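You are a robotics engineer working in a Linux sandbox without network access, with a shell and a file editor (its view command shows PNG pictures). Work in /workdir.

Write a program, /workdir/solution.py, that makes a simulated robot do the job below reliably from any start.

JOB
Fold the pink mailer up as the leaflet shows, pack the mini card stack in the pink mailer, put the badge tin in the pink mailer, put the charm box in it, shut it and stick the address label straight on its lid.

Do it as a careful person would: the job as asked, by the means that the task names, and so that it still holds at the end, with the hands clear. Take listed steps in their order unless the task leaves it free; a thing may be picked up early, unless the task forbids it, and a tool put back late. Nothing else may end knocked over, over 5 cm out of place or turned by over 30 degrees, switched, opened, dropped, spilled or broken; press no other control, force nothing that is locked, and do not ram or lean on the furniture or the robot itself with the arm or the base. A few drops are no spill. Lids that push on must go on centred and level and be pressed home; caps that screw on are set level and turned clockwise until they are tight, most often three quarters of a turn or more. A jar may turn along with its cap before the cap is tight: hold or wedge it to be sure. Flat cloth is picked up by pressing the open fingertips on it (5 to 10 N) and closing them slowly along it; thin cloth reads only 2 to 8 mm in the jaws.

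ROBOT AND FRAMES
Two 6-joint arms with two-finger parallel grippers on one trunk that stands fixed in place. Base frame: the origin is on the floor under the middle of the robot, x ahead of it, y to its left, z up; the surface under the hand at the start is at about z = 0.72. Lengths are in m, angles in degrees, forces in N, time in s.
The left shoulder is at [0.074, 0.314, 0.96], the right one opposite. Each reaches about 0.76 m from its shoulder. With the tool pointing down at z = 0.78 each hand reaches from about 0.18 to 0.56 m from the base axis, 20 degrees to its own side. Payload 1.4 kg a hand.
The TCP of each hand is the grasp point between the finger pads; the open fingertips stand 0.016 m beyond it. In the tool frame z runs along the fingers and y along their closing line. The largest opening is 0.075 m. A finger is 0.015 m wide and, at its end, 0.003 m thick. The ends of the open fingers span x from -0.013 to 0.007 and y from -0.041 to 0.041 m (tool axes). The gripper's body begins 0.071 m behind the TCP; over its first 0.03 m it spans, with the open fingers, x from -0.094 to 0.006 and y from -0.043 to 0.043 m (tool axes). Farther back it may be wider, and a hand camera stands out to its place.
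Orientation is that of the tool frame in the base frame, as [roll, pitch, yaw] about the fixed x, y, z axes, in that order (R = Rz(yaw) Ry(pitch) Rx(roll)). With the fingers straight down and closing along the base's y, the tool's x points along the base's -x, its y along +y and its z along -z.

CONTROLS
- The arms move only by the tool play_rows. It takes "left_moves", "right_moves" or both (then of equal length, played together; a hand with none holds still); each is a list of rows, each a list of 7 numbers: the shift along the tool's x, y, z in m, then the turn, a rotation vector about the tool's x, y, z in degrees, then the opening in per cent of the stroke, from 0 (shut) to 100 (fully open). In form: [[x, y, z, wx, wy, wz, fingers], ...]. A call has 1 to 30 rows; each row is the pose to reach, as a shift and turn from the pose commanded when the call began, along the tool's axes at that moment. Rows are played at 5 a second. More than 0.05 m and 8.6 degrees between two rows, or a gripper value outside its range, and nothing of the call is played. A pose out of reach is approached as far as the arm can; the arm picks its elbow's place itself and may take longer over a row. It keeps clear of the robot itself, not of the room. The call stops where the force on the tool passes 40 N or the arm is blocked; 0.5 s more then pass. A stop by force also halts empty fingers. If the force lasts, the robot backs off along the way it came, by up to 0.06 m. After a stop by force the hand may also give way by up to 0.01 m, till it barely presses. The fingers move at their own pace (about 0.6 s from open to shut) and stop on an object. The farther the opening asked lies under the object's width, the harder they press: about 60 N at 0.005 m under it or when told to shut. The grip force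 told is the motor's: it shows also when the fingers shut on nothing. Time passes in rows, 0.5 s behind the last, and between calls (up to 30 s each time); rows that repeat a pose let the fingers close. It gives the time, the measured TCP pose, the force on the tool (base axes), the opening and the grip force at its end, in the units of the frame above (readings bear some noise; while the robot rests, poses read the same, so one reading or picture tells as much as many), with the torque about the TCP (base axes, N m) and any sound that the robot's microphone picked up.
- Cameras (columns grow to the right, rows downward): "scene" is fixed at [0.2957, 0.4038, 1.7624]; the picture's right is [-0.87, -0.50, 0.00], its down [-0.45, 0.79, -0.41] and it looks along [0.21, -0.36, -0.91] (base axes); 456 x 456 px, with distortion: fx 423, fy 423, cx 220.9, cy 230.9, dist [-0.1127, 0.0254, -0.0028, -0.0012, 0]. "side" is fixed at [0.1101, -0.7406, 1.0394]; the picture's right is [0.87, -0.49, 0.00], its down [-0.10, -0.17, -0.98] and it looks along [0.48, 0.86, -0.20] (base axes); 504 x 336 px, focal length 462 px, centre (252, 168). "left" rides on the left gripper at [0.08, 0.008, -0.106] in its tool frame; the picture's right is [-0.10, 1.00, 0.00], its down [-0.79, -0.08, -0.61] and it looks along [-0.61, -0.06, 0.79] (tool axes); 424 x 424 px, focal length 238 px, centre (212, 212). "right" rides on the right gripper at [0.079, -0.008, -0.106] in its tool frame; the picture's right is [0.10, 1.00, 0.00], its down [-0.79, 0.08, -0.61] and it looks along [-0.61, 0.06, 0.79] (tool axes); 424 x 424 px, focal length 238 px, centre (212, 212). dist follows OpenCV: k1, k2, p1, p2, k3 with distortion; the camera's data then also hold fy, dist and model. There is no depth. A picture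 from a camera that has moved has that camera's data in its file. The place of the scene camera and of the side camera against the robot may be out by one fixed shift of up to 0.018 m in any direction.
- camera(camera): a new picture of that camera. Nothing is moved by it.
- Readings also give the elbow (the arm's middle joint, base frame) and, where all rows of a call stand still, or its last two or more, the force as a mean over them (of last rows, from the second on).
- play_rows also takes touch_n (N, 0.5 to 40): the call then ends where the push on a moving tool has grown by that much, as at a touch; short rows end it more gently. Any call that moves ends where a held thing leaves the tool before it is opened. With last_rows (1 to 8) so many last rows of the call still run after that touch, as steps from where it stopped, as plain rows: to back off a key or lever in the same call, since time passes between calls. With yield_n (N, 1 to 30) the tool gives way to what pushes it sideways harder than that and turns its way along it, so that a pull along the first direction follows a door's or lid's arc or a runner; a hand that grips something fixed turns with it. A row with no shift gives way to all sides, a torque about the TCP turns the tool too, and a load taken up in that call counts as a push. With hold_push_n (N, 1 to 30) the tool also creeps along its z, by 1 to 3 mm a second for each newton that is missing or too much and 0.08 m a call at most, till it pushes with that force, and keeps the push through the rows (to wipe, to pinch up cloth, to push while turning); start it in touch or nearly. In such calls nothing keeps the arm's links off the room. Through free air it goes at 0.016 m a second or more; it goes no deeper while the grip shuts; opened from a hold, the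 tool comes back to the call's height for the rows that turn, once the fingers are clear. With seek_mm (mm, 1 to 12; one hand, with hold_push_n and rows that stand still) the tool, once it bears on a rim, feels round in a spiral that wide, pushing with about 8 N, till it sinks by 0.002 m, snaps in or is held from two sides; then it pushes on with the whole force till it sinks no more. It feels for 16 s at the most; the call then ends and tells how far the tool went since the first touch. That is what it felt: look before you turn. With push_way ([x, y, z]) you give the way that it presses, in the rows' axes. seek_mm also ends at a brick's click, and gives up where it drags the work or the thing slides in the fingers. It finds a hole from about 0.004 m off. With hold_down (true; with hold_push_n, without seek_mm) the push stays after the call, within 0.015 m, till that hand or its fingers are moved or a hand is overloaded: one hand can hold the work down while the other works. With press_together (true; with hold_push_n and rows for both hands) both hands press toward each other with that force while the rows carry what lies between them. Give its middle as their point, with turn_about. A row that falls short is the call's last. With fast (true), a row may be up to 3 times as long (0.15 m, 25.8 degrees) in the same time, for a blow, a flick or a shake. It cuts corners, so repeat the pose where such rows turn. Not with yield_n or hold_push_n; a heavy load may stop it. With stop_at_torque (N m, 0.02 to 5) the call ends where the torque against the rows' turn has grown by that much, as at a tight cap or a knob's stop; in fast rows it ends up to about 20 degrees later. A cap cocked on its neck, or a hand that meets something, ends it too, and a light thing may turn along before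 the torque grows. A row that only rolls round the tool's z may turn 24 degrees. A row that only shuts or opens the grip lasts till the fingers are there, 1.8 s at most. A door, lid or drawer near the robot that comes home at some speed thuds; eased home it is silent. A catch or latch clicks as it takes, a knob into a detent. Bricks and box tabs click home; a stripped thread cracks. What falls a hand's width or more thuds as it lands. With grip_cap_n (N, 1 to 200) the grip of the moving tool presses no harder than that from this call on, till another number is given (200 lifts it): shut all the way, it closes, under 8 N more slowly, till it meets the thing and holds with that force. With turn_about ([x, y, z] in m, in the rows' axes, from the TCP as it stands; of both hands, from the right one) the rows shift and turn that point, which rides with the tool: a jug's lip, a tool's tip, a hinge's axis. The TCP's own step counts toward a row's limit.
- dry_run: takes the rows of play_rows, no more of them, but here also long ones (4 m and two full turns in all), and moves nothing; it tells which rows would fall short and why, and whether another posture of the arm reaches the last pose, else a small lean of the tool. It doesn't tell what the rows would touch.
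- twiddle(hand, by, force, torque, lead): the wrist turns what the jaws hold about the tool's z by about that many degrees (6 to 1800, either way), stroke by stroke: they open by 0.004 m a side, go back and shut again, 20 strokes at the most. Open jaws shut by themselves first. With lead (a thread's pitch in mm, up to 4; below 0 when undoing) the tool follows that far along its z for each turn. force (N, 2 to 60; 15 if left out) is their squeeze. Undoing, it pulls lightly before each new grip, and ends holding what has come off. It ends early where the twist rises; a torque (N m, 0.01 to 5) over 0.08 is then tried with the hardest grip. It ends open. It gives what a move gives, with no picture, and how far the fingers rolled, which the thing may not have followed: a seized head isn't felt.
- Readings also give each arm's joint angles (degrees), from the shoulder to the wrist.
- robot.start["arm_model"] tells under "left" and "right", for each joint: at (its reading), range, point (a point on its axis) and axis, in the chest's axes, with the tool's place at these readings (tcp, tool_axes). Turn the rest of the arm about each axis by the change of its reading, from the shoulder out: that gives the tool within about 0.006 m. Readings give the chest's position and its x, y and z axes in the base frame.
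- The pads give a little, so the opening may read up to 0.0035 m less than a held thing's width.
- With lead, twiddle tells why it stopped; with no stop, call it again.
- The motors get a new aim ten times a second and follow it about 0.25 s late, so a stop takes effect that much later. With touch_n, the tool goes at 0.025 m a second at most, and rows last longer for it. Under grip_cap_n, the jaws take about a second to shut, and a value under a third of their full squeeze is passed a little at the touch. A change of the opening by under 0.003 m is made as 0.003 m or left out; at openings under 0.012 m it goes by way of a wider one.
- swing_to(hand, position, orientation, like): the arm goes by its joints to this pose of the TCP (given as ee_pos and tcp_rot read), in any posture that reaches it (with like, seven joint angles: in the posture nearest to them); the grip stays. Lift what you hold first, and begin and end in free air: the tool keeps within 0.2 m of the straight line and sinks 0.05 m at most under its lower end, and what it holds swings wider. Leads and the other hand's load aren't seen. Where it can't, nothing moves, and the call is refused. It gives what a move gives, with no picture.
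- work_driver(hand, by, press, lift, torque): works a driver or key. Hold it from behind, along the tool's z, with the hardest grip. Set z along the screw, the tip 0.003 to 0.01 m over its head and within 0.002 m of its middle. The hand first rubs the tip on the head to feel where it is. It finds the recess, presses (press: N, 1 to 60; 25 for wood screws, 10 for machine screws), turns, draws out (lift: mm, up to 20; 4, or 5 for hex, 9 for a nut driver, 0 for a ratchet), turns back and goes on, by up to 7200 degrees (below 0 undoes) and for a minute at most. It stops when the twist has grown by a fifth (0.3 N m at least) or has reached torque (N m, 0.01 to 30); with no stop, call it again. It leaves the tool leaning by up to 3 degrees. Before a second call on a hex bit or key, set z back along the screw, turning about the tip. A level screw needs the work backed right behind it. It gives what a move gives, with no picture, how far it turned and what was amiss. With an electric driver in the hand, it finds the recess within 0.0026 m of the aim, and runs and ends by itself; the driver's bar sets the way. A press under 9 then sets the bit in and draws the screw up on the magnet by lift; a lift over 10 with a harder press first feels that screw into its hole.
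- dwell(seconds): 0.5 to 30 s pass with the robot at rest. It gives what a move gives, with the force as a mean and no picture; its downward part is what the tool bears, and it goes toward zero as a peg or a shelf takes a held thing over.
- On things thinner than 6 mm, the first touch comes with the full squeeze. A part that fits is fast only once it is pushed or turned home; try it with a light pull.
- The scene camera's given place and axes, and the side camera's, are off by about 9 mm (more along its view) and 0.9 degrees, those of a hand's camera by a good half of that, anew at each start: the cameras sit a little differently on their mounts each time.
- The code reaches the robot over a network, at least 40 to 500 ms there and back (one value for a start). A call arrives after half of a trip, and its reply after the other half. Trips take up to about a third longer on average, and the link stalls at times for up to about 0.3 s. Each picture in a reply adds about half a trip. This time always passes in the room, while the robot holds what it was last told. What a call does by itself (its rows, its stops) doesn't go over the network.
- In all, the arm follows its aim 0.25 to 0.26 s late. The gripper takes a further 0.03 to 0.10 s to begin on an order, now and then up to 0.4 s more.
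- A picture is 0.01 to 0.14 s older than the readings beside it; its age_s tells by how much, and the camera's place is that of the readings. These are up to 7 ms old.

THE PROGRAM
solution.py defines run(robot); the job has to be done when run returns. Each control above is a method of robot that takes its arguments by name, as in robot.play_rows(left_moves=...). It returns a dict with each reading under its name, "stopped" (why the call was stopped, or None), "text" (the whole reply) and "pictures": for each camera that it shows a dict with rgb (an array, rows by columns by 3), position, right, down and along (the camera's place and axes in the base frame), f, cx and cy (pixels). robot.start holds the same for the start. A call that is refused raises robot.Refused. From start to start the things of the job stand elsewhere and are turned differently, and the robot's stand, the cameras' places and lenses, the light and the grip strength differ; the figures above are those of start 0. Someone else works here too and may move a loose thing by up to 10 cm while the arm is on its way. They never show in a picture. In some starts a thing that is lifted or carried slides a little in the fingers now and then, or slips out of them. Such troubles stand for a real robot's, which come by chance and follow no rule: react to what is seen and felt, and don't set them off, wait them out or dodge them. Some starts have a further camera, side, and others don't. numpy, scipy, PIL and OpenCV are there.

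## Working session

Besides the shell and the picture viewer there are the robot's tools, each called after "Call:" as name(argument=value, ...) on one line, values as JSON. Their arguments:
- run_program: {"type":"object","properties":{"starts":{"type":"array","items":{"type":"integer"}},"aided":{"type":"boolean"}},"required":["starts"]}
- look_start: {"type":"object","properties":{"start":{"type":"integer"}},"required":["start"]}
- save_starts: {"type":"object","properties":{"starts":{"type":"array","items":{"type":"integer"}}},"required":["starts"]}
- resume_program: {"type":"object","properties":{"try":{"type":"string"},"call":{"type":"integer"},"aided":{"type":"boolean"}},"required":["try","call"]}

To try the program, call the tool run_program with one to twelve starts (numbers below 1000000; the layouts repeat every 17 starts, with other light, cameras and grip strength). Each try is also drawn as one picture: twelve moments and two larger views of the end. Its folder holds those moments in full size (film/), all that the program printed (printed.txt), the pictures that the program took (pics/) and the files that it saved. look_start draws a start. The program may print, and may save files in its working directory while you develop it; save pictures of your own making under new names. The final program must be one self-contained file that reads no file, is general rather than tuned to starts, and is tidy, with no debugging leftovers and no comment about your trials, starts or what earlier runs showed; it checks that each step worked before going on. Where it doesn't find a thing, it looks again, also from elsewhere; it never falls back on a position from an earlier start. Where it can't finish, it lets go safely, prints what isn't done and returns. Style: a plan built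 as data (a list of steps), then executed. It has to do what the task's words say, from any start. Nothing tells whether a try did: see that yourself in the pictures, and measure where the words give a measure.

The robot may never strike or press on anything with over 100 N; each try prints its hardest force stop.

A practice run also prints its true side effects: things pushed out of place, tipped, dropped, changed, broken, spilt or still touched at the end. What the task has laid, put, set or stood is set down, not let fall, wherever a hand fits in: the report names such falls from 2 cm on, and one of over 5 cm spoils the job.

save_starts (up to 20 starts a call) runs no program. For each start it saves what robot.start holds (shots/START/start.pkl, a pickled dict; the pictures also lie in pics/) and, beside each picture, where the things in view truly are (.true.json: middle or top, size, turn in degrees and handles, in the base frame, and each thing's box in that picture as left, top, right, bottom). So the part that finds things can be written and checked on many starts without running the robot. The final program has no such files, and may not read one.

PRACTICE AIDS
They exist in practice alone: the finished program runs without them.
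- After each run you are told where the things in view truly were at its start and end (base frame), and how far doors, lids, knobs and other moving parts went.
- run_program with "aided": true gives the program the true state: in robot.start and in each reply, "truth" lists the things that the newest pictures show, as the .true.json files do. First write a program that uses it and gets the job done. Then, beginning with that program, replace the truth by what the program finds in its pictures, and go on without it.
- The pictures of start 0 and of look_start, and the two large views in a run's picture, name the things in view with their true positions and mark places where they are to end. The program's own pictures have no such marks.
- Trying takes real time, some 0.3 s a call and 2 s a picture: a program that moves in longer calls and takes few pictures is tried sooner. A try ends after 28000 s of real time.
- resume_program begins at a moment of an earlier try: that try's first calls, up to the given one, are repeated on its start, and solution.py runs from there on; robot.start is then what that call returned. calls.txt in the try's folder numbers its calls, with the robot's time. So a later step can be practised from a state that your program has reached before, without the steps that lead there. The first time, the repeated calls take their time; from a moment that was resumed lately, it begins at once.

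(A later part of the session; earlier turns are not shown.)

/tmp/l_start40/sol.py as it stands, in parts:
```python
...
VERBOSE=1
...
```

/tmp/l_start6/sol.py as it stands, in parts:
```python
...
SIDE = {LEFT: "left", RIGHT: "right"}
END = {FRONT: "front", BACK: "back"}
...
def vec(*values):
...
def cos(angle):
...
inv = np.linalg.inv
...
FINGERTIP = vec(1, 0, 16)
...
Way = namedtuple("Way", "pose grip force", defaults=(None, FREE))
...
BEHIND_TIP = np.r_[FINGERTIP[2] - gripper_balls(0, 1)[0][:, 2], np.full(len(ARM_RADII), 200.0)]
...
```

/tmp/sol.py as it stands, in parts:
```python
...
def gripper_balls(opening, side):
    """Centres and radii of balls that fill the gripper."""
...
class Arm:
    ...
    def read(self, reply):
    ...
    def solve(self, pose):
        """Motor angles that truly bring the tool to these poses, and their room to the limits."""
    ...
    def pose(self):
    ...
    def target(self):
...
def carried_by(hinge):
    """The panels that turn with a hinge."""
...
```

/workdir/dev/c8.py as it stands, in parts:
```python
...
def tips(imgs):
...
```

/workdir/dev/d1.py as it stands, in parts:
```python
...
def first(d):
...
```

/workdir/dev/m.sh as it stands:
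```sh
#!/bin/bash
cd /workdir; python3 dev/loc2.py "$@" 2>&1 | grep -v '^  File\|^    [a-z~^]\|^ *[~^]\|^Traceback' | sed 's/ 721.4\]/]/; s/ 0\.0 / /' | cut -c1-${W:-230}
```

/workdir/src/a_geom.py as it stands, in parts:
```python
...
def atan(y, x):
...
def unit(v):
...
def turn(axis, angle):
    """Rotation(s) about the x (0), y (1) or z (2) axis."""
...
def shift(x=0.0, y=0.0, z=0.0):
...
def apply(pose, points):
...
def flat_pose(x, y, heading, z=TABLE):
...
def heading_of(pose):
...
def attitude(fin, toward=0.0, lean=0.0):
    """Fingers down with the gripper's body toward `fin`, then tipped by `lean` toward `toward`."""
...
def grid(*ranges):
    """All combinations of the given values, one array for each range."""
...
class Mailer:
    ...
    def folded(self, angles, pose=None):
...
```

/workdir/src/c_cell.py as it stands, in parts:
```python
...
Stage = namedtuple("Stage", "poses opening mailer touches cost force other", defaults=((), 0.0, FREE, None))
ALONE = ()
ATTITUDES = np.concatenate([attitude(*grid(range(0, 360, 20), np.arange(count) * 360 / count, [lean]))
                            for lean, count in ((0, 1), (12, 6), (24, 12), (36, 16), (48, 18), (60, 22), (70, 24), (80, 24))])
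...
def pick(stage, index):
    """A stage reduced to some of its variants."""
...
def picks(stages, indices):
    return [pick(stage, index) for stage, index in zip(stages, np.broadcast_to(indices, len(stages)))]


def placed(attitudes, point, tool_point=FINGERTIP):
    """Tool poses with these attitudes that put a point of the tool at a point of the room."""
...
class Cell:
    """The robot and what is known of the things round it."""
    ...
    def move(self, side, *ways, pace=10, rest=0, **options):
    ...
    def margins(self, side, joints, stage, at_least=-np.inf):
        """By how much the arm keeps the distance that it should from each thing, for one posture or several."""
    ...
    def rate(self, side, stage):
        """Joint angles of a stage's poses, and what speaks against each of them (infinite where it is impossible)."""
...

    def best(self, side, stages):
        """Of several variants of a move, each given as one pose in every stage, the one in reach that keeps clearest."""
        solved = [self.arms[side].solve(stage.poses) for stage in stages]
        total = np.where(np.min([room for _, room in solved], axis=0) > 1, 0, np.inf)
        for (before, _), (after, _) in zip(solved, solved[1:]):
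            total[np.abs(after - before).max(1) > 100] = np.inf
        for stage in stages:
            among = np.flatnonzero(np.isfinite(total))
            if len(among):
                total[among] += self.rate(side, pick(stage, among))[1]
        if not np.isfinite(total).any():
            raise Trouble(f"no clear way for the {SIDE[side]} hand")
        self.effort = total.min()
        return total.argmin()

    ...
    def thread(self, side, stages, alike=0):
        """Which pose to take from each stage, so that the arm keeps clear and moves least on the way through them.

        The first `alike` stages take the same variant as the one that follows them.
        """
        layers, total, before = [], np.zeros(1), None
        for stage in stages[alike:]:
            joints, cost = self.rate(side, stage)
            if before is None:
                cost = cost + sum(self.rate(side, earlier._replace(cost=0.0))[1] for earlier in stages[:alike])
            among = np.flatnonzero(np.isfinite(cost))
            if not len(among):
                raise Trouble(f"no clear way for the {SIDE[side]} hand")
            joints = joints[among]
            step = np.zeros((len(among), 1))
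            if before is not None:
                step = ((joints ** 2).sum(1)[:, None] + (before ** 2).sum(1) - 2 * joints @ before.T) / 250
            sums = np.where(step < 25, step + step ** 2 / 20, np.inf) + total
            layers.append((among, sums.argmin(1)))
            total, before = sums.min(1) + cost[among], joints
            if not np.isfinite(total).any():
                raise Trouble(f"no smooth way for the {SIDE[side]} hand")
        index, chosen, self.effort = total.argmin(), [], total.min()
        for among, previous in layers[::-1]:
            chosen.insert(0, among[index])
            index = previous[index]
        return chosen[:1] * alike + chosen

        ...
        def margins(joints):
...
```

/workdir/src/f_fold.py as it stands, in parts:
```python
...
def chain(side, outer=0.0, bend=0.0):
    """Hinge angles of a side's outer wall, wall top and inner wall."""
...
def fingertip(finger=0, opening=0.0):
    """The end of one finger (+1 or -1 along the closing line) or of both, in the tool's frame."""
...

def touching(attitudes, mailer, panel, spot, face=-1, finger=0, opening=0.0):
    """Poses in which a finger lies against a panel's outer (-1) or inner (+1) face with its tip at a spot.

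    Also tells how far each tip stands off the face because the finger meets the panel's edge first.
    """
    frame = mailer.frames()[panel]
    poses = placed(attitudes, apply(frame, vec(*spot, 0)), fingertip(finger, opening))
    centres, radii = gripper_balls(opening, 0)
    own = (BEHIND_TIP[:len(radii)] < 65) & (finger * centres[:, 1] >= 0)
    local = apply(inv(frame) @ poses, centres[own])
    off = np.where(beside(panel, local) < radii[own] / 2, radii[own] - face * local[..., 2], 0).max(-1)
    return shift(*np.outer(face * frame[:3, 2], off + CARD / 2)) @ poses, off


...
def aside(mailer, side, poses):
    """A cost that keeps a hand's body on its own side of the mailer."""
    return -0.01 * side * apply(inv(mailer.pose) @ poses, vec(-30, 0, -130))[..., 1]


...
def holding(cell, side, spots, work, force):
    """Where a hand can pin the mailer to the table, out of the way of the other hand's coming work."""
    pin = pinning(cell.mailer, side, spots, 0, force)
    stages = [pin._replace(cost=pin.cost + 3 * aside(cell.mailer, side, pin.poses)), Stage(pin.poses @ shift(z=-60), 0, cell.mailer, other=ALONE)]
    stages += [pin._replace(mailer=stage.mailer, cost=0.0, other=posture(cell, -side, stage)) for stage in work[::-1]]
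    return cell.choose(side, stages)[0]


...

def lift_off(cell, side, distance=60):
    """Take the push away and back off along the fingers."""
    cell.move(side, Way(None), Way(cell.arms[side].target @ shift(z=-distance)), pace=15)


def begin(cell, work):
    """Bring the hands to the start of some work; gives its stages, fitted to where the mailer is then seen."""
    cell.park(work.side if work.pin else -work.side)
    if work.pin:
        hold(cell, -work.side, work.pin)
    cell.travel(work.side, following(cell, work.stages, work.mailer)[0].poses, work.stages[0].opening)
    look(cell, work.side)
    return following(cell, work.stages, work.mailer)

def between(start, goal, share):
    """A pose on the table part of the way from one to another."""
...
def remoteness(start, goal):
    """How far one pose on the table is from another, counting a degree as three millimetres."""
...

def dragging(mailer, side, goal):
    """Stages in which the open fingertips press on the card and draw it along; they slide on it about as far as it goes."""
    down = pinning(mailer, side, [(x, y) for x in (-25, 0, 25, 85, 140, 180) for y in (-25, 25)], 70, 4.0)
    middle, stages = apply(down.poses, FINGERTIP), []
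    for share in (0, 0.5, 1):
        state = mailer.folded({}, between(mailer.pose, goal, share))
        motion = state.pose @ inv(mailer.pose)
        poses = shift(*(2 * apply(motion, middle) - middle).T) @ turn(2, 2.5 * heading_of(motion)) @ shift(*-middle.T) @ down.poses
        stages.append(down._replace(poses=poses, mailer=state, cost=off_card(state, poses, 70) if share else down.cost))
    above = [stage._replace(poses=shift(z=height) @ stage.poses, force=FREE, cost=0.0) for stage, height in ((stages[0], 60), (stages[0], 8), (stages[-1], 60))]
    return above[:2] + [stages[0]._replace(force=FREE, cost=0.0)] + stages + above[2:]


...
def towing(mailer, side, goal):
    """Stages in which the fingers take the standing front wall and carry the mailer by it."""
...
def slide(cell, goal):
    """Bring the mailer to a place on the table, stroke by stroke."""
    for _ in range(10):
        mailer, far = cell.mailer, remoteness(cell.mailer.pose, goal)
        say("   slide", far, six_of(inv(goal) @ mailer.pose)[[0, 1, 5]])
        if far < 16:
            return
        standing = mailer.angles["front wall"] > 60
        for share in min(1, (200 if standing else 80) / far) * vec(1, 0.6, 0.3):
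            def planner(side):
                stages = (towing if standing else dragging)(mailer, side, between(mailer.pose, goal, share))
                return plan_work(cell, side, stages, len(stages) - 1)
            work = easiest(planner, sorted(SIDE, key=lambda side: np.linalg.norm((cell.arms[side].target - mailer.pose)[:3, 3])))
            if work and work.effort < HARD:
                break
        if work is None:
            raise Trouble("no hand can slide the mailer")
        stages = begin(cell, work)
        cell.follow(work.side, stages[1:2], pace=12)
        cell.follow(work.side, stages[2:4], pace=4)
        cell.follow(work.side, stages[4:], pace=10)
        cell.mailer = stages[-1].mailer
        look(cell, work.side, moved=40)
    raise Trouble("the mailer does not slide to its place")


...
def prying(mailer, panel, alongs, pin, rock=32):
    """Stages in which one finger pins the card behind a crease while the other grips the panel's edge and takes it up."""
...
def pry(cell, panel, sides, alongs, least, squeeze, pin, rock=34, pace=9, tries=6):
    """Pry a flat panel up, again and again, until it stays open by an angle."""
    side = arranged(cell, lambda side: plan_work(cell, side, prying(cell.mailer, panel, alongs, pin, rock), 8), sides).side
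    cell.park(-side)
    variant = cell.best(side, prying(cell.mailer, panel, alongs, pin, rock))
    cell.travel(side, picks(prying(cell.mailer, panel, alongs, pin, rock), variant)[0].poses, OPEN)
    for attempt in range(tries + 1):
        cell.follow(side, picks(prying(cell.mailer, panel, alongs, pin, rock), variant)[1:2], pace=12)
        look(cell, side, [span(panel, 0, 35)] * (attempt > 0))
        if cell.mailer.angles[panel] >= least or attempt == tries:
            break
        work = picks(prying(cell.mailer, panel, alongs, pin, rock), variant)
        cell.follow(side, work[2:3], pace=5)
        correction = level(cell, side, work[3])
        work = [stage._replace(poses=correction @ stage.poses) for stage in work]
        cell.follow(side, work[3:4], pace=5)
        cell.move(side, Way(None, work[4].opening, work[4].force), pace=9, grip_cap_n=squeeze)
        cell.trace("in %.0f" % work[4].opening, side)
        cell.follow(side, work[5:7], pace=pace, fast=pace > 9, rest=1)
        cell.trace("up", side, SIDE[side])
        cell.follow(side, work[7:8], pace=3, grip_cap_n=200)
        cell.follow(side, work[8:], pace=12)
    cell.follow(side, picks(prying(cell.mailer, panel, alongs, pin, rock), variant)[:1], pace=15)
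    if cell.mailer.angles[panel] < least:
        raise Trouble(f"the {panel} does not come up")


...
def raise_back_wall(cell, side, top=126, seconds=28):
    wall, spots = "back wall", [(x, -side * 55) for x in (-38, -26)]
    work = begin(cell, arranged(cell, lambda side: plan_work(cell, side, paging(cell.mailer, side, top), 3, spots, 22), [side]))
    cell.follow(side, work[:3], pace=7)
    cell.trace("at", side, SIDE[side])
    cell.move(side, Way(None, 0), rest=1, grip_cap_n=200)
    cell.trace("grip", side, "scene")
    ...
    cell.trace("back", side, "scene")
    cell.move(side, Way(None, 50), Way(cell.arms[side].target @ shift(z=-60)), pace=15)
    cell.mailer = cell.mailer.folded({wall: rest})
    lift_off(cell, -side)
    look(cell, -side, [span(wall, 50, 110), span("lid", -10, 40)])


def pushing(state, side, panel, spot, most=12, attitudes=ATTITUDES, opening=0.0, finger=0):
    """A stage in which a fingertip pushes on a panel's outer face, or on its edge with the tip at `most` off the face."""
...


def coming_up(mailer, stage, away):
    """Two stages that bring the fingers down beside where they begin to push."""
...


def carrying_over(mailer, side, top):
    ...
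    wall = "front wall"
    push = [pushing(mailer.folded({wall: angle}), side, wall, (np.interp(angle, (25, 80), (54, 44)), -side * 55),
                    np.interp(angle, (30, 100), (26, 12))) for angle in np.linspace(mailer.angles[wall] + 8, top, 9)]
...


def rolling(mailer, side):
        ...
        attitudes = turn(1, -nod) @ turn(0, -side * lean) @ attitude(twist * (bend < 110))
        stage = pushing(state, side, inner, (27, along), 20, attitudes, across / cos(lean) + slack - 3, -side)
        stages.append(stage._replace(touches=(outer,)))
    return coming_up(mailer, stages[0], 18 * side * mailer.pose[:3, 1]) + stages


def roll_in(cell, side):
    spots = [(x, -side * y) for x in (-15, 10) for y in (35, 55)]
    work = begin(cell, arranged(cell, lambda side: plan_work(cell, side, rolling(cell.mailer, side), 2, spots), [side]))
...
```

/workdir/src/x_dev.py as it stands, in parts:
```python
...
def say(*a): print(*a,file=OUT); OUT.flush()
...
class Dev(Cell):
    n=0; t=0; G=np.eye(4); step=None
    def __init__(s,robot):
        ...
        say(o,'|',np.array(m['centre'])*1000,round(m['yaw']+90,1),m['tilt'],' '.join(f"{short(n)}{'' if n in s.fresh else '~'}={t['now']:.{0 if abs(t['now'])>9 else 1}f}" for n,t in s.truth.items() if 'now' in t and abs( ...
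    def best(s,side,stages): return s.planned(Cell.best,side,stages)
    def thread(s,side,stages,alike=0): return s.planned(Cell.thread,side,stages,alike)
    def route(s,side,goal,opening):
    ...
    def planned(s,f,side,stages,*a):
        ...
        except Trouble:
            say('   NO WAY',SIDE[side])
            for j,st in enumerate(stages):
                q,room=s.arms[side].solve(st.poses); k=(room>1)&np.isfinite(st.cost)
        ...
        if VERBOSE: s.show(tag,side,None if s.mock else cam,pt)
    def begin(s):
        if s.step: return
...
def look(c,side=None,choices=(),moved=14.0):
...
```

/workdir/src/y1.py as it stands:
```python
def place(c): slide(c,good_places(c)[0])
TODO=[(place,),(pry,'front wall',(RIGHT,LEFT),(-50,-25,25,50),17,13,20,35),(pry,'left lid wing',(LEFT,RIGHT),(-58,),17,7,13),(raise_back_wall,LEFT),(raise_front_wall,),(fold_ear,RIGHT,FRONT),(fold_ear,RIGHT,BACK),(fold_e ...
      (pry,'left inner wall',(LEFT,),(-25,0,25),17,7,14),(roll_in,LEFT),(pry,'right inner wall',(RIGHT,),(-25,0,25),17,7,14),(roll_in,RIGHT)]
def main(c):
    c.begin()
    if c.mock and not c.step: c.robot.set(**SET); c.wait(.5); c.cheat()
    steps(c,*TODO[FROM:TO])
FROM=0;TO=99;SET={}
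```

```bash
cd /workdir && python3 - <<'E'
s=open('/workdir/src/c_cell.py').read()
a=s.index('    def best(self'); b=s.index('            among = np.flatnonzero(np.isfinite(cost))\n            if not len(among)')
s=s[:a]+'''    def rate_alike(self, side, stages):
        """Like `rate` for the last of some stages, but for going through the same variant of them all."""
        solved = [self.arms[side].solve(stage.poses) for stage in stages]
        total = np.where(np.min([room for _, room in solved], axis=0) > 1, 0, np.inf)
        for (before, _), (after, _) in zip(solved, solved[1:]):
            total[np.abs(after - before).max(1) > 100] = np.inf
        for stage in stages:
            among = np.flatnonzero(np.isfinite(total))
            if len(among):
                total[among] += self.rate(side, pick(stage, among))[1]
        return solved[-1][0], total

    def choose(self, side, stages):
        """Of several variants of a move, each given as one pose in every stage, the one that keeps clearest."""
        return picks(stages, self.thread(side, stages, len(stages) - 1))

    def thread(self, side, stages, alike=0):
        """Which pose to take from each stage, so that the arm keeps clear and moves least on the way through them.

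        The first `alike` stages take the same variant as the one that follows them.
        """
        layers, total, before = [], np.zeros(1), None
        for stage in stages[alike:]:
            joints, cost = self.rate_alike(side, stages[:alike + 1]) if before is None else self.rate(side, stage)
'''+s[b:]
s=s.replace("zip(stages, np.broadcast_to(indices, len(stages)))","zip(stages, indices)")
open('/workdir/src/c_cell.py','w').write(s)
s=open('/workdir/src/f_fold.py').read()
s=s.replace("variant = cell.best(side, prying(cell.mailer, panel, alongs, pin, rock))","variant = cell.thread(side, prying(cell.mailer, panel, alongs, pin, rock), 8)")
open('/workdir/src/f_fold.py','w').write(s)
s=open('/workdir/src/x_dev.py').read()
s=s.replace("    def best(s,side,stages): return s.planned(Cell.best,side,stages)\n","")
s=s.replace("            say('   NO WAY',SIDE[side])\n            for j,st in enumerate(stages):","            say('   NO WAY',SIDE[side],np.r_[s.mailer.pose[:2,3],heading_of(s.mailer.pose)].round())\n            for j,st in enumerate(stages if VERBOSE>1 else []):")
open('/workdir/src/x_dev.py','w').write(s)
E
time dev/m.sh 6 x_dev.py y1.py film=3 "G={'FROM':10,'TO':11,'SET':dict(fw=82,bw=80,l=10,llw=15,lfe=82,lbe=82,rfe=82,rbe=82,lwt=10,liw=10),'VERBOSE':2}" "pose=(.39,-.04,8)" mu_table=.9;  time dev/m.sh 2 x_dev.py y1.py  "G={'FROM':0,'TO':1}" mu_table=1
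```

```text
>> roll_in 1
   NO WAY left [390. -40.   8.]
     0 reach 919 free 679 {}
     1 reach 910 free 268 {}
     2 reach 341 free 134 {}
     3 reach 355 free 237 {}
     4 reach 535 free 422 {}
     5 reach 671 free 503 {}
     6 reach 741 free 486 {}
     7 reach 42 free 32 {}
     8 reach 42 free 16 {}
     9 reach 42 free 0 {'mailer': -18}
     10 reach 42 free 0 {'mailer': -28}
     11 reach 42 free 0 {'mailer': -42}
   NO WAY left [385. -50.  10.]
     0 reach 934 free 656 {}
     1 reach 936 free 258 {}
     2 reach 345 free 129 {}
     3 reach 374 free 239 {}
     4 reach 557 free 419 {}
     5 reach 682 free 496 {}
     6 reach 746 free 474 {}
     7 reach 42 free 32 {}
     8 reach 42 free 16 {}
     9 reach 42 free 0 {'mailer': -18}
     10 reach 42 free 0 {'mailer': -28}
     11 reach 42 free 0 {'mailer': -42}
   NO WAY left [415. -50.   5.]
     0 reach 871 free 670 {}
     1 reach 857 free 271 {}
     2 reach 334 free 137 {}
     3 reach 357 free 240 {}
     4 reach 522 free 437 {}
     5 reach 649 free 531 {}
     6 reach 720 free 520 {}
     7 reach 42 free 32 {}
     8 reach 42 free 16 {}
     9 reach 42 free 0 {'mailer': -18}
     10 reach 42 free 0 {'mailer': -28}
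     11 reach 42 free 0 {'mailer': -42}
   NO WAY left [400. -50.  20.]
     0 reach 961 free 593 {}
     1 reach 978 free 210 {}
     2 reach 370 free 112 {}
     3 reach 393 free 207 {}
     4 reach 581 free 396 {}
     5 reach 726 free 493 {}
     6 reach 744 free 443 {}
     7 reach 42 free 32 {}
     8 reach 42 free 16 {}
     9 reach 42 free 0 {'mailer': -18}
     10 reach 42 free 0 {'mailer': -28}
     11 reach 42 free 0 {'mailer': -42}
   NO WAY left [385. -30.   0.]
     0 reach 901 free 681 {}
     1 reach 878 free 270 {}
     2 reach 314 free 135 {}
     3 reach 334 free 235 {}
     4 reach 515 free 420 {}
     5 reach 640 free 502 {}
     6 reach 751 free 526 {}
     7 reach 42 free 32 {}
     8 reach 42 free 16 {}
     9 reach 42 free 0 {'mailer': -18}
     10 reach 42 free 0 {'mailer': -28}
     11 reach 42 free 0 {'mailer': -42}
   NO WAY left [385. -70.   0.]
     0 reach 866 free 669 {}
     1 reach 850 free 271 {}
     2 reach 331 free 137 {}
     3 reach 354 free 241 {}
     4 reach 513 free 424 {}
     5 reach 650 free 526 {}
     6 reach 723 free 509 {}
     7 reach 42 free 32 {}
     8 reach 42 free 16 {}
     9 reach 42 free 0 {'mailer': -18}
     10 reach 42 free 0 {'mailer': -28}
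     11 reach 42 free 0 {'mailer': -42}
   NO WAY left [355. -50.   5.]
     0 reach 936 free 620 {}
     1 reach 947 free 250 {}
     2 reach 344 free 130 {}
     3 reach 356 free 219 {}
     4 reach 539 free 384 {}
     5 reach 686 free 454 {}
     6 reach 761 free 427 {}
     7 reach 42 free 32 {}
     8 reach 42 free 16 {}
     9 reach 42 free 0 {'mailer': -18}
     10 reach 42 free 0 {'mailer': -28}
     11 reach 42 free 0 {'beam': -15, 'mailer': -42}
   NO WAY left [385. -10.  10.]
     0 reach 937 free 652 {}
     1 reach 962 free 260 {}
     2 reach 335 free 128 {}
     3 reach 366 free 231 {}
     4 reach 531 free 413 {}
     5 reach 685 free 499 {}
     6 reach 768 free 487 {}
     7 reach 42 free 32 {}
     8 reach 42 free 16 {}
     9 reach 42 free 0 {'mailer': -18}
     10 reach 42 free 0 {'mailer': -28}
     11 reach 42 free 0 {'mailer': -42}
   NO WAY left [370. -30.  20.]
     0 reach 983 free 485 {}
     1 reach 1018 free 148 {}
     2 reach 362 free 78 {}
     3 reach 396 free 165 {}
     4 reach 575 free 321 {}
     5 reach 741 free 389 {}
     6 reach 778 free 367 {}
     7 reach 42 free 12 {'mailer': -4}
     8 reach 42 free 12 {'beam': -3, 'mailer': 0}
     9 reach 42 free 0 {'beam': -6, 'mailer': -18}
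     10 reach 42 free 0 {'mailer': -28}
     11 reach 42 free 0 {'beam': -13, 'mailer': -42}
   NO WAY left [370. -70.  20.]
     0 reach 987 free 478 {}
     1 reach 998 free 146 {}
     2 reach 374 free 77 {}
     3 reach 409 free 162 {}
     4 reach 580 free 317 {}
     5 reach 723 free 377 {}
     6 reach 752 free 360 {}
     7 reach 42 free 12 {'mailer': -4}
     8 reach 42 free 12 {'beam': -3, 'mailer': 0}
     9 reach 42 free 0 {'beam': -6, 'mailer': -18}
     10 reach 42 free 0 {'mailer': -28}
     11 reach 42 free 0 {'beam': -13, 'mailer': -42}
   NO WAY left [430. -50.  15.]
     0 reach 903 free 704 {}
     1 reach 892 free 271 {}
     2 reach 352 free 136 {}
     3 reach 389 free 247 {}
     4 reach 546 free 436 {}
     5 reach 680 free 528 {}
     6 reach 714 free 500 {}
     7 reach 42 free 32 {}
     8 reach 42 free 16 {}
     9 reach 42 free 0 {'mailer': -18}
     10 reach 42 free 0 {'mailer': -28}
     11 reach 42 free 0 {'mailer': -42}
   NO WAY left [415. -10.   5.]
     0 reach 886 free 680 {}
     1 reach 866 free 267 {}
     2 reach 308 free 133 {}
     3 reach 340 free 233 {}
     4 reach 511 free 420 {}
     5 reach 643 free 515 {}
     6 reach 743 free 540 {}
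     7 reach 42 free 32 {}
     8 reach 42 free 16 {}
     9 reach 42 free 0 {'mailer': -18}
     10 reach 42 free 0 {'mailer': -28}
     11 reach 42 free 0 {'mailer': -42}
   NO WAY left [400. -10.  20.]
     0 reach 981 free 588 {}
     1 reach 989 free 208 {}
     2 reach 355 free 113 {}
     3 reach 381 free 207 {}
     4 reach 556 free 393 {}
     5 reach 705 free 482 {}
     6 reach 788 free 472 {}
     7 reach 42 free 32 {}
     8 reach 42 free 16 {}
     9 reach 42 free 0 {'mailer': -18}
     10 reach 42 free 0 {'mailer': -28}
     11 reach 42 free 0 {'mailer': -42}
   NO WAY left [340. -50.  15.]
     0 reach 994 free 459 {}
     1 reach 1030 free 132 {}
     2 reach 360 free 75 {}
     3 reach 398 free 147 {}
     4 reach 567 free 283 {}
     5 reach 743 free 336 {}
     6 reach 785 free 298 {}
     7 reach 42 free 2 {'beam': -8, 'mailer': -7}
     8 reach 42 free 0 {'beam': -17, 'mailer': -20}
     9 reach 42 free 0 {'beam': -21, 'mailer': -22}
     10 reach 42 free 0 {'beam': -19, 'mailer': -28}
     11 reach 42 free 0 {'beam': -40, 'mailer': -42}
   NO WAY left [355. -10.   5.]
     0 reach 958 free 635 {}
     1 reach 981 free 257 {}
     2 reach 342 free 129 {}
     3 reach 350 free 218 {}
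     4 reach 525 free 381 {}
     5 reach 676 free 447 {}
     6 reach 801 free 448 {}
     7 reach 42 free 32 {}
     8 reach 42 free 16 {}
     9 reach 42 free 0 {'mailer': -18}
     10 reach 42 free 0 {'mailer': -28}
     11 reach 42 free 0 {'beam': -15, 'mailer': -42}
sol.Trouble: the arms cannot get at the work

near {'d': 0.1, 'who': ('left_cap1', 'beam'), 'call': 1} hits []
>> place
   slide 111.44954015158609 [-106.2  -31.6    4. ]
   thread right 0.3s room 31 effort 0 {} 30/30/0 23/23/0
   slide 110.59498180297334 [-105.1  -32.     4.3]
   thread right 0.3s room 31 effort 0 {} 30/30/0 22/22/0
   slide 109.7409221758228 [-104.2  -31.8    4.3]
   thread right 0.3s room 31 effort 0 {} 30/30/0 22/22/0
   slide 109.44318160579947 [-103.9  -31.8    4.3]
   thread right 0.3s room 32 effort 0 {} 30/30/0 22/22/0
   slide 108.74493091634206 [-103.2  -31.7    4.4]
   thread right 0.3s room 32 effort 0 {} 30/30/0 22/22/0
   slide 108.68509557432428 [-103.1  -31.6    4.4]
   thread right 0.3s room 32 effort 0 {} 30/30/0 22/22/0
   slide 108.6058930261153 [-103.   -31.7    4.4]
   thread right 0.3s room 32 effort 0 {} 30/30/0 22/22/0
   slide 108.42462819857859 [-102.8  -31.6    4.5]
   thread right 0.3s room 32 effort 0 {} 30/30/0 22/22/0
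   slide 106.14339357680251 [-100.6  -31.1    4.5]
   thread right 0.3s room 32 effort 0 {} 30/30/0 22/22/0
   slide 105.48947814829685 [-99.9 -31.    4.5]
   thread right 0.3s room 33 effort 0 {} 30/30/0 21/21/0
sol.Trouble: the mailer does not slide to its place

near {'d': 0.029, 'who': ('right_cap7', 'beam'), 'call': 6} hits []
real	0m22.167s
user	0m25.838s
sys	0m0.063s

real	0m21.584s
user	0m21.699s
sys	0m0.071s
```

```bash
cd /workdir && python3 - <<'E'
s=open('/workdir/src/f_fold.py').read()
s=s.replace("across / cos(lean) + slack - 3, -side)","across / cos(lean) + slack, -side)").replace("stage._replace(touches=(outer,)))","stage._replace(touches=carried_by(outer) + [f\"{SIDE[side]} {end} ear\" for end in END.values()]))")
s=s.replace('''def dragging(mailer, side, goal):
    """Stages in which the open fingertips press on the card and draw it along; they slide on it about as far as it goes."""''','''def dragging(mailer, side, goal, slip):
    """Stages in which the open fingertips press on the card and draw it along; they slip on it by a share of its way."""''')
s=s.replace("poses = shift(*(2 * apply(motion, middle) - middle).T) @ turn(2, 2.5 * heading_of(motion)) @ shift(*-middle.T) @ down.poses",
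 "ends = middle + (1 + slip) * (apply(motion, middle) - middle)\n        poses = shift(*ends.T) @ turn(2, (1 + 1.5 * slip) * heading_of(motion)) @ shift(*-middle.T) @ down.poses")
s=s.replace('''    for _ in range(10):
        mailer, far''','''    slip = 1.0
    for _ in range(10):
        mailer, far''')
s=s.replace("                stages = (towing if standing else dragging)(mailer, side, between(mailer.pose, goal, share))\n",
"                stages = towing(mailer, side, aim) if standing else dragging(mailer, side, aim, slip)\n")
s=s.replace('''            def planner(side):
                stages = tow''','''            aim = between(mailer.pose, goal, share)

            def planner(side):
                stages = tow''')
s=s.replace('''        look(cell, work.side, moved=40)
''','''        look(cell, work.side, moved=40)
        slip = np.clip((1 + slip) * (remoteness(mailer.pose, aim) + 15) / (remoteness(mailer.pose, cell.mailer.pose) + 15) - 1, 0, 1.6)
''')
s=s.replace('say("   slide", far,','say("   slide", round(far), round(slip, 2),')
open('/workdir/src/f_fold.py','w').write(s)
s=open('/workdir/src/x_dev.py').read()
s=s.replace("enumerate(stages if VERBOSE>1 else []):","enumerate(stages if VERBOSE>1 and not s.told else []):\n                s.told=1").replace("n=0; t=0;","told=0; n=0; t=0;")
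open('/workdir/src/x_dev.py','w').write(s)
E
time dev/m.sh 6 x_dev.py y1.py film=3 "G={'FROM':10,'TO':11,'SET':dict(fw=82,bw=80,l=10,llw=15,lfe=82,lbe=82,rfe=82,rbe=82,lwt=10,liw=10),'VERBOSE':2}" "pose=(.39,-.04,8)" mu_table=.9 | head -40;  time dev/m.sh 2 x_dev.py y1.py  "G={'FROM':0,'TO':1}" mu_table=.6 | head -30
```

```text
>> roll_in 1
   thread left 0.6s room 20 effort -7 {'mailer': (-2, 3)} -20/-60/48 -8/-43/40 -8/-44/41 -6/-34/37 -2/-15/33 0/-0/36
   thread right 0.5s room 50 effort 102 {'mailer': (-5, 13), 'other arm': (-6, 2)} 20/30/24
   thread left 1.0s room 20 effort -2 {'mailer': (-2, 3), 'other arm': (-4, 11)} -20/-60/48 -8/-43/40 -8/-44/41 -6/-34/37 -3/-13/37 0/-0/40
   thread right 0.5s room 50 effort 98 {'mailer': (-5, 13), 'other arm': (-4, 2)} 20/30/24
   thread left 0.6s room 15 effort -6 {'mailer': (-2, 3)} -20/-60/48 -8/-43/40 -8/-44/41 -6/-34/37 -3/-13/37 0/0/36
   thread right 0.5s room 48 effort 109 {'mailer': (-5, 13), 'other arm': (-8, 2)} 20/30/24
   thread left 1.0s room 15 effort 10 {'mailer': (-2, 3), 'other arm': (-8, 11)} -20/-60/48 -8/-43/40 -8/-44/41 -6/-34/37 -3/-13/37 0/0/36
   thread right 0.5s room 48 effort 109 {'mailer': (-5, 13), 'other arm': (-8, 2)} 20/30/24
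   thread left 0.6s room 30 effort -8 {'mailer': (-2, 3)} -20/-60/48 -8/-43/40 -8/-44/41 -6/-34/37 -3/-13/37 0/0/36
   thread right 0.5s room 54 effort 98 {'mailer': (-5, 13), 'other arm': (-4, 2)} 20/30/24
   thread left 0.9s room 30 effort -7 {'mailer': (-2, 3)} -20/-60/48 -8/-43/40 -8/-44/41 -6/-34/37 -3/-13/37 0/0/40
   thread right 0.5s room 54 effort 94 {'mailer': (-5, 13)} 20/30/24
   thread left 0.6s room 29 effort -1 {'mailer': (-2, 3)} -20/-90/36 -20/-67/36 -6/-50/35 -8/-44/41 -6/-34/37 -2/-15/33 0/0/36
   thread right 0.5s room 42 effort 374 {'mailer': (-11, 0)} 20/23/36
   thread left 1.0s room 29 effort -1 {'mailer': (-2, 3)} -20/-90/36 -20/-67/36 -6/-50/35 -8/-44/41 -6/-34/37 -2/-15/33 0/0/36
   thread right 0.5s room 42 effort 374 {'mailer': (-11, 0)} 20/23/36
   thread left 0.6s room 30 effort -8 {'mailer': (-2, 3)} -20/-60/48 -8/-43/40 -8/-44/41 -6/-34/37 -2/-15/33 0/0/36
   thread right 0.5s room 51 effort 75 {'mailer': (-4, 13), 'other arm': (-9, 2)} 100/60/24
   thread left 0.9s room 30 effort -7 {'mailer': (-2, 3)} -20/-60/48 -8/-43/40 -8/-44/41 -6/-34/37 -3/-13/37 0/0/40
   thread right 0.5s room 51 effort 55 {'mailer': (-4, 13)} 100/60/24
   thread left 0.6s room 30 effort -8 {'mailer': (-2, 3)} -20/-60/48 -8/-43/40 -8/-44/41 -6/-34/37 -3/-13/37 0/0/36
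   thread right 0.5s room 46 effort 65 {'mailer': (-4, 13), 'other arm': (-6, 2)} 100/60/24
   thread left 0.9s room 30 effort -7 {'mailer': (-2, 3)} -20/-60/48 -8/-43/40 -8/-44/41 -6/-34/37 -3/-13/37 0/0/40
   thread right 0.5s room 46 effort 55 {'mailer': (-4, 13)} 100/60/24
   thread left 0.6s room 16 effort -3 {'beam': (-2, 9), 'mailer': (-2, 3)} -20/-60/48 -8/-43/40 -8/-44/41 -6/-34/37 -2/-17/29 0/-0/24
   thread right 0.5s room 28 effort 374 {'mailer': (-11, 0)} 20/22/36
   thread left 1.0s room 16 effort -3 {'beam': (-2, 9), 'mailer': (-2, 3)} -20/-60/48 -8/-43/40 -8/-44/41 -6/-34/37 -2/-17/29 0/-0/24
   thread right 0.5s room 28 effort 374 {'mailer': (-11, 0)} 20/22/36
   thread left 0.6s room 16 effort -6 {'mailer': (-2, 3)} -20/-60/48 -8/-43/40 -8/-44/41 -6/-34/37 -2/-15/33 0/0/36
   thread right 0.5s room 54 effort 106 {'mailer': (-5, 13), 'other arm': (-7, 2)} 20/30/24
   thread left 1.0s room 16 effort -3 {'mailer': (-2, 3), 'other arm': (-3, 11)} -20/-60/48 -8/-43/40 -8/-44/41 -6/-34/37 -3/-13/37 0/-0/40
   thread right 0.5s room 54 effort 96 {'mailer': (-5, 13), 'other arm': (-3, 2)} 20/30/24
   thread left 0.6s room 34 effort 26 {'mailer': (-4, 7), 'beam': (-6, 9)} 40/-112/36 20/-112/36 0/-90/36 -20/-67/36 -4/-61/30 -17/-47/38 -5/-38/34 -2/-19/25 0/0/24
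   thread right 0.5s room 37 effort 374 {'mailer': (-11, 0)} 20/23/36
   thread left 0.9s room 34 effort 26 {'mailer': (-4, 7), 'beam': (-6, 9)} 40/-112/36 20/-112/36 0/-90/36 -20/-67/36 -4/-61/30 -17/-47/38 -5/-38/34 -2/-19/25 0/0/24
   thread right 0.5s room 37 effort 374 {'mailer': (-11, 0)} 20/23/36
   thread left 0.6s room 32 effort 26 {'mailer': (-4, 7), 'beam': (-6, 9)} 20/-112/36 0/-90/36 -20/-67/36 -4/-61/30 -17/-47/38 -5/-38/34 -2/-19/25 0/0/24
   thread right 0.5s room 43 effort 372 {'mailer': (-10, 13), 'other arm': (-11, 2)} 40/30/24
   thread left 1.0s room 32 effort 54 {'mailer': (-4, 7), 'beam': (-6, 9), 'other arm': (-11, 11)} 20/-112/36 0/-90/36 -20/-67/36 -4/-61/30 -17/-47/38 -5/-38/34 -2/-19/25 0/0/28
>> place
   slide 111 1.0 [-106.2  -31.6    4. ]
   thread right 0.3s room 31 effort 0 {} 30/30/0 23/23/0
   slide 10 0.61 [-7.2 -3.5  1.9]
#7 t16 done | [ 349.4 -155.8  721.5] 21.9 
near {'d': 0.029, 'who': ('right_cap7', 'beam'), 'call': 6} hits []
real	0m48.063s
user	0m54.367s
sys	0m1.530s

real	0m4.737s
user	0m4.828s
sys	0m0.075s
```

```bash
cd /workdir && python3 - <<'E'
s=open('/workdir/src/c_cell.py').read()
s=s.replace("total[among] += self.rate(side, pick(stage, among))[1]","total[among] = np.maximum(total[among], self.rate(side, pick(stage, among))[1])")
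s=s.replace("but for going through the same variant of them all.","but with the worst cost of the same variant in any of them.")
open('/workdir/src/c_cell.py','w').write(s)
s=open('/workdir/src/f_fold.py').read()
s=s.replace('''    stages = [pin._replace(cost=pin.cost + 3 * aside(cell.mailer, side, pin.poses)), Stage(pin.poses @ shift(z=-60), 0, cell.mailer, other=ALONE)]
    stages += [pin._replace(mailer=stage.mailer, cost=0.0, other''','''    pin = pin._replace(cost=pin.cost + 3 * aside(cell.mailer, side, pin.poses))
    stages = [pin, Stage(pin.poses @ shift(z=-60), 0, cell.mailer, other=ALONE)]
    stages += [pin._replace(mailer=stage.mailer, other''')
s=s.replace("    return -0.01 * side * apply(inv(mailer.pose) @ poses, vec(-30, 0, -130))[..., 1]","    return np.maximum(200 - side * apply(inv(mailer.pose) @ poses, vec(-30, 0, -130))[..., 1], 0) / 100")
s=s.replace("for x in (-15, 10) for y in (35, 55)]","for x in (-22, -8, 8) for y in (35, 50)]")
open('/workdir/src/f_fold.py','w').write(s)
E
time dev/m.sh 6 x_dev.py y1.py film=2 "G={'FROM':10,'TO':11,'SET':dict(fw=82,bw=80,l=10,llw=15,lfe=82,lbe=82,rfe=82,rbe=82,lwt=10,liw=10),'VERBOSE':2}" "pose=(.39,-.04,8)" mu_table=.9 | head -24
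```

```text
>> roll_in 1
   thread left 0.6s room 20 effort 16 {'mailer': (-2, 3)} -20/-60/48 -8/-43/40 -8/-44/41 -6/-34/37 -2/-15/33 0/-0/36
   thread right 0.7s room 52 effort 21 {'mailer': (-8, 13)} 60/60/24
   thread left 1.0s room 20 effort 16 {'mailer': (-2, 3)} -20/-60/48 -8/-43/40 -8/-44/41 -6/-34/37 -2/-15/33 0/-0/36
   thread right 0.7s room 52 effort 21 {'mailer': (-8, 13)} 60/60/24
#7 t18 in tip[-20.8 225.   19.1] err[-0.8 -0.2  0.3] F[-0.2  2.4  5.8] w-0.0 lag [4. 1.] | [390.  -40. ] 8.0 fw=82 bw=80 l=10 lfe=82 lbe=82 lwt=10 liw=10 llw=15 rfe=82 rbe=82
#8 t19 roll tip[-22.1 219.9  11.6] err[-2.1 12.7 -7.1] F[-2.7 10.9  7.8] w-0.1 lag [14.  3.] | [390.  -40. ] 8.0 fw=82 bw=80 l=10 lfe=82 lbe=82 lwt=4.5 liw=8.4 llw=15 rfe=82 rbe=82
#9 t21 roll tip[-22.2 216.   23.5] err[ -2.2  30.8 -14.9] F[-1.5 18.9  0.6] w-0.3 lag [36.  7.] | [390.  -40. ] 8.0 fw=82 bw=80 l=10 lfe=82 lbe=82 liw=25 llw=15 rfe=82 rbe=82
#10 t23 roll tip[-16.1 151.2  67.4] err[3.9 0.6 4.1] F[-0.9  4.1 -0.3] w-0.0 lag [3. 0.] | [390.1 -40.1] 8.0 fw=82 bw=80 l=10 lfe=82 lbe=82 low=11 lwt=38 liw=50 llw=15 rfe=82 rbe=82
#11 t24 roll tip[-16.1 120.3  79.9] err[3.9 0.5 2.2] F[ 1.7  2.  -5.8] w-0.0 lag [4. 0.] | [390.1 -40.1] 8.0 fw=82 bw=80 l=10 lfe=82 lbe=82 low=30 lwt=45 liw=51 llw=15 rfe=82 rbe=82
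#12 t26 roll tip[-16.1  83.1  82.7] err[3.9 0.3 2.7] F[-2.2  5.4  2.8] w0.0 lag [7. 1.] | [390.1 -40.1] 8.0 fw=82 bw=80 l=10 lfe=82 lbe=82 low=55 lwt=49 liw=52 llw=15 rfe=82 rbe=82
#13 t27 roll tip[-14.6  97.7  68.4] err[-0.8 -0.5  0.5] F[ 0.4  3.4 -0.8] w50.6 lag [3. 1.] | [390.1 -40.1] 8.0 fw=82 bw=80 l=10 lfe=82 lbe=82 low=17 lwt=60 liw=61 llw=15 rfe=82 rbe=82
#14 t29 roll tip[-13.4  84.9  58.7] err[ 1.5 10.1 -2.8] F[-3.4  8.9  6.2] w40.0 lag [12.  2.] | [390.1 -40.1] 8.0 fw=82 bw=79 l=10 lfe=100 lbe=99 low=27 lwt=75 liw=64 llw=15 rfe=82 rbe=82
#15 t30 roll tip[-11.8  83.9  52.6] err[ 4.8  9.9 -0.1] F[-1.3  8.9  5. ] w33.8 lag [11.  1.] | [390.1 -40.1] 8.0 fw=80 bw=78 l=10 lfe=101 lbe=100 low=26 lwt=77 liw=67 llw=15 rfe=82 rbe=82
#16 t31 roll tip[-11.5  81.2  47.4] err[7.6 3.8 4.2] F[0.1 7.2 3.8] w22.4 lag [11.  1.] | [390.1 -40.1] 8.0 fw=80 bw=78 l=10 lfe=94 lbe=94 low=23 lwt=76 liw=72 llw=15 rfe=82 rbe=82
#17 t32 roll tip[-13.3  81.7  43.6] err[ 6.7 -1.   5.5] F[0.1 6.4 2.8] w9.9 lag [11.  2.] | [390.1 -40.1] 8.0 fw=81 bw=78 l=10 lfe=90 lbe=90 low=20 lwt=76 liw=75 llw=15 rfe=82 rbe=82
#18 t34 pinch tip[-13.4  85.8  43.3] err[6.6 3.  5.3] F[-0.5  5.2  3.8] w2.9 lag [11.  2.] | [390.1 -40.1] 8.0 fw=81 bw=79 l=10 lfe=89 lbe=87 low=16 lwt=76 liw=76 llw=15 rfe=82 rbe=82
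#19 t35 open tip[-13.9  80.8  44.4] err[ 6.1 -2.   6.4] F[0.1 3.7 4.2] w26.0 lag [11.  2.] | [390.1 -40.1] 8.0 fw=81 bw=79 l=10 lfe=83 lbe=83 low=7.9 lwt=75 liw=76 llw=15 rfe=82 rbe=82
#21 t39 done | [390.1 -40.1] 8.0 fw=81 bw=79 l=10 lfe=83 lbe=83 low=22 lwt=41 liw=39 llw=15 rfe=82 rbe=82
near {'d': -0.0, 'who': ('left_cap7', 'beam'), 'call': 21} hits [('lcap7', 'beam'), ('rf1_1', 'front_wall')]
real	0m7.018s
user	0m7.663s
sys	0m0.140s
```

```bash
cd /workdir && python3 - <<'E'
s=open('/workdir/src/f_fold.py').read()
s=s.replace("def touching(attitudes, mailer, panel, spot, face=-1, finger=0, opening=0.0):","def touching(attitudes, mailer, panel, spot, face=-1, least=0.0):")
s=s.replace("in which a finger lies against a panel's outer (-1) or inner (+1) face with its tip at a spot.","in which the shut fingers lie against a panel's outer (-1) or inner (+1) face with their tips at a spot.")
s=s.replace("Also tells how far each tip stands off the face because the finger meets the panel's edge first.","Also tells how far the tips stand off the face because the fingers meet the panel's edge first.")
s=s.replace('''    poses = placed(attitudes, apply(frame, vec(*spot, 0)), fingertip(finger, opening))
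    centres, radii = gripper_balls(opening, 0)
    own = (BEHIND_TIP[:len(radii)] < 65) & (finger * centres[:, 1] >= 0)
''','''    poses = placed(attitudes, apply(frame, vec(*spot, 0)))
    centres, radii = gripper_balls(0, 0)
    own = BEHIND_TIP[:len(radii)] < 65
''')
s=s.replace("radii[own] - face * local[..., 2], 0).max(-1)","radii[own] - face * local[..., 2], least).max(-1).clip(least)")
a=s.index('def pushing('); b=s.index('def coming_up(')
s=s[:a]+'''def pushing(state, side, panel, spot, most=12, least=0):
    """A stage in which the shut fingers push on a panel's outer face, or on its edge with their tips somewhat off the face."""
    poses, off = touching(flat_pose(0, 0, heading_of(state.pose), 0) @ ATTITUDES, state, panel, spot, -1, least)
    return Stage(poses, 0, state, (), np.where(off > most, np.inf, 8 * (off / most) ** 2 + aside(state, side, poses)))


def straddling(state, first, second, touches, nods, twists=(0,)):
    """A stage with one fingertip at each of two points of the mailer's frame; the hand may nod about the line through them."""
    line = unit(second - first)
    nod, twist, flip = grid(nods, twists, (0, 180))
    poses = state.pose @ shift(*(first + second) / 2) @ turn(2, atan(-line[0], line[1]) + twist) @ turn(0, np.degrees(np.arcsin(line[2])))
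    poses = poses @ turn(1, nod) @ attitude(flip) @ shift(*-FINGERTIP)
    return Stage(poses, np.linalg.norm(second - first), state, touches, (nod / 40) ** 2 + (twist / 15) ** 2)


'''+s[b:]
a=s.index('    push = [pushing(mailer.folded({wall: angle})'); b=s.index('def roll_in(')
s=s[:a]+'''    push = [pushing(mailer.folded({wall: angle}), side, wall, (np.interp(angle, (25, 80), (52, 44)), -side * 55),
                    np.interp(angle, (30, 100), (26, 12)), np.interp(angle, (25, 55), (8, 0)))
            for angle in np.linspace(mailer.angles[wall] + 2, top, 10)]
    return coming_up(mailer, push[0], -18 * mailer.pose[:3, 0]) + push


def rolling(mailer, side):
    """Stages that lift a side's inner wall, take it and the outer wall between the fingers and close them on each other."""
    inner = f"{SIDE[side]} inner wall"
    bent = mailer.angles[inner] + mailer.angles[f"{SIDE[side]} wall top"]
    stages = [pushing(mailer.folded(chain(side, *angles)), side, inner, (out, side * 18), *off)
              for angles, out, off in (((0, bent + 2), 50, (24, 8)), ((3, bent + 15), 47, (22, 5)), ((12, 48), 37, (16,)), ((32, 62), 32, (12,)))]
    touches = carried_by(f"{SIDE[side]} outer wall") + [f"{SIDE[side]} {end} ear" for end in END.values()]
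    for angles, *tips in (((45, 75), (165, 30), (115, 84)), ((50, 100), (122, 36), (88, 78)), ((68, 102), (105, 38), (70, 72)),
                          ((90, 103), (90, 38), (53, 58)), ((90, 135), (90, 37), (61, 45)), ((90, 172), (89, 37), (76, 37))):
        stages.append(straddling(mailer.folded(chain(side, *angles)), *[vec(-16, side * y, z) for y, z in tips[::-side]], touches,
                                 range(-52, 21, 4), (-10, 0, 10) if angles[0] < 90 else (0,)))
    return coming_up(mailer, stages[0], 18 * side * mailer.pose[:3, 1]) + stages


'''+s[b:]
a=s.index('def lift_off('); b=s.index('def begin(')
s=s[:a]+'''def lift_off(cell, side, distance=60):
    """Take the push away and back off, as nearly along the fingers as there is room."""
    arm = cell.arms[side]
    aside = np.stack(grid((0, -0.4, 0.4), (0, -0.4, 0.4), (0, 0.6, 3)), 1)
    ways, cost = distance * unit(aside - arm.target[:3, 2]), np.minimum(np.linalg.norm(aside, axis=1), 1) * 8
    for share in (0.2, 0.5, 1):
        joints, room = arm.solve(shift(*share * ways.T) @ arm.target)
        short = np.minimum([room - 3, *cell.margins(side, joints, Stage(None, arm.grip, cell.mailer)).values()], 0)
        cost += (short ** 2).sum(0) / 4 + 1000 * (room < 0)
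    cell.move(side, Way(None), Way(shift(*ways[cost.argmin()]) @ arm.target), pace=15)


'''+s[b:]
s=s.replace("    aside = np.stack(grid((0, -0.4, 0.4), (0, -0.4, 0.4), (0, 0.6, 3)), 1)\n    ways, cost = distance * unit(aside - arm.target[:3, 2]), np.minimum(np.linalg.norm(aside, axis=1), 1) * 8","    swerves = np.stack(grid((0, -0.4, 0.4), (0, -0.4, 0.4), (0, 0.6, 3)), 1)\n    ways, cost = distance * unit(swerves - arm.target[:3, 2]), np.minimum(np.linalg.norm(swerves, axis=1), 1) * 8")
s=s.replace('''    cell.move(side, Way(None, 50), Way(cell.arms[side].target @ shift(z=-60)), pace=15)
    cell.mailer = cell.mailer.folded({wall: rest})
''','''    cell.mailer = cell.mailer.folded({wall: rest})
    cell.move(side, Way(None, 50), rest=1)
    lift_off(cell, side)
''')
open('/workdir/src/f_fold.py','w').write(s)
E
time dev/m.sh 6 x_dev.py y1.py film=1.5 "G={'FROM':10,'TO':11,'SET':dict(fw=82,bw=80,l=10,llw=15,lfe=82,lbe=82,rfe=82,rbe=82,lwt=10,liw=10),'VERBOSE':2}" "pose=(.39,-.04,8)" mu_table=.9 "eye=(170,15,.6)"| head -24
```

```text
>> roll_in 1
   thread left 0.5s room 17 effort 21 {} 0/-82/60 7/-69/49 8/-70/53 18/-52/48 7/-42/39 4/-23/35 0/-0/36
   thread right 0.8s room 52 effort 21 {'mailer': (-8, 13)} 60/60/24
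   thread left 0.8s room 17 effort 21 {} 0/-82/60 7/-69/49 8/-70/53 18/-52/48 7/-42/39 4/-23/35 0/-0/36
   thread right 0.8s room 52 effort 21 {'mailer': (-8, 13)} 60/60/24
#7 t18 in tip[-18.1 225.7  13.4] err[-0.1 -0.4  0.6] F[-3.1  1.7  4.4] w-0.0 lag [2. 1.] | [390.  -40. ] 8.0 fw=82 bw=80 l=10 lfe=82 lbe=82 lwt=10 liw=10 llw=15 rfe=82 rbe=82
#8 t19 roll tip[-18.1 208.1  13. ] err[-0.1  0.1  0.2] F[1.2 4.8 3.7] w-0.0 lag [7. 1.] | [390.  -40. ] 8.0 fw=82 bw=80 l=10 lfe=82 lbe=82 lwt=11 liw=11 llw=15 rfe=82 rbe=82
#9 t20 roll tip[-17.8 198.9  30.9] err[ 0.2  0.1 -0.2] F[ 4.1  3.1 -4.8] w-0.0 lag [2. 0.] | [390.  -40. ] 8.0 fw=82 bw=80 l=10 lfe=82 lbe=82 low=5.2 lwt=15 liw=15 llw=15 rfe=82 rbe=82
#10 t22 roll tip[-17.9 178.   48.8] err[ 0.1  0.7 -0.1] F[ 5.   4.2 -3.9] w-0.0 lag [2. 1.] | [390.  -40. ] 8.0 fw=82 bw=80 l=10 lfe=82 lbe=82 low=16 lwt=20 liw=19 llw=15 rfe=82 rbe=82
#11 t24 roll tip[-17.9 145.8  73.8] err[0.1 0.5 0.6] F[ 5.2  2.6 -4.1] w-0.0 lag [2. 1.] | [390.  -40. ] 8.0 fw=82 bw=80 l=10 lfe=82 lbe=82 low=32 lwt=32 liw=29 llw=15 rfe=82 rbe=82
#12 t25 roll tip[-18.5 139.6  57.7] err[-2.5 -0.4  0.7] F[ 4.6  1.4 -3.6] w73.6 lag [3. 1.] | [390.  -40. ] 8.0 fw=82 bw=80 l=10 lfe=82 lbe=82 low=46 lwt=41 liw=37 llw=15 rfe=82 rbe=82
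#13 t27 roll tip[-18.2 104.9  57.9] err[-2.2 -0.1  0.9] F[-2.   5.   6.6] w54.0 lag [5. 1.] | [390.  -40. ] 8.0 fw=82 bw=80 l=10 lfe=83 lbe=82 low=61 lwt=51 liw=44 llw=15 rfe=82 rbe=82
#14 t28 roll tip[-18.4  87.6  56. ] err[-2.4  0.1  1. ] F[ 2.7  0.4 -2.8] w48.9 lag [1. 1.] | [390.  -40. ] 8.0 fw=82 bw=80 l=10 lfe=85 lbe=84 low=71 lwt=54 liw=50 llw=15 rfe=82 rbe=82
#15 t29 roll tip[-16.9  72.4  49.7] err[-0.9  0.9  1.7] F[-3.   5.8  4.4] w42.2 lag [4. 1.] | [390.  -40. ] 8.0 fw=82 bw=80 l=10 lfe=90 lbe=91 low=90 lwt=58 liw=54 llw=15 rfe=82 rbe=82
#16 t30 roll tip[-16.6  75.9  44. ] err[-0.6  0.4  3. ] F[-3.5  6.6  5.9] w30.2 lag [6. 1.] | [390.1 -40. ] 8.0 fw=82 bw=80 l=10 lfe=90 lbe=92 low=90 lwt=68 liw=71 llw=15 rfe=82 rbe=82
#17 t32 roll tip[-16.4  83.1  40.1] err[-0.4  0.6  3.1] F[-2.2  7.1  4.2] w13.3 lag [6. 1.] | [390.1 -40. ] 8.0 fw=82 bw=80 l=10 lfe=90 lbe=92 low=90 lwt=74 liw=99 llw=15 rfe=82 rbe=82
   SOUND #18 a click
#18 t34 pinch tip[-16.4  85.4  39.9] err[-0.4  2.9  2.9] F[-2.7  6.3  4.6] w9.6 lag [6. 0.] | [390.1 -40. ] 8.0 fw=82 bw=81 l=10 lfe=89 lbe=90 low=90 lwt=72 liw=108 llw=15 rfe=82 rbe=82
#19 t35 open tip[-16.6  85.3  37.1] err[-0.6  2.8  0.1] F[-0.5  4.3  3.1] w26.0 lag [4. 0.] | [390.1 -40. ] 8.0 fw=82 bw=81 l=10 lfe=89 lbe=89 low=89 lwt=75 liw=91 llw=15 rfe=82 rbe=82
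#21 t39 done | [390.1 -40. ] 8.0 fw=81 bw=81 l=10 lfe=89 lbe=89 low=89 lwt=78 liw=91 llw=15 rfe=82 rbe=82
near {'d': 0.02, 'who': ('left_rail', 'right_rail'), 'call': 19} hits [('rf1_1', 'front_wall')]
real	0m8.188s
user	0m7.941s
sys	0m0.321s
```

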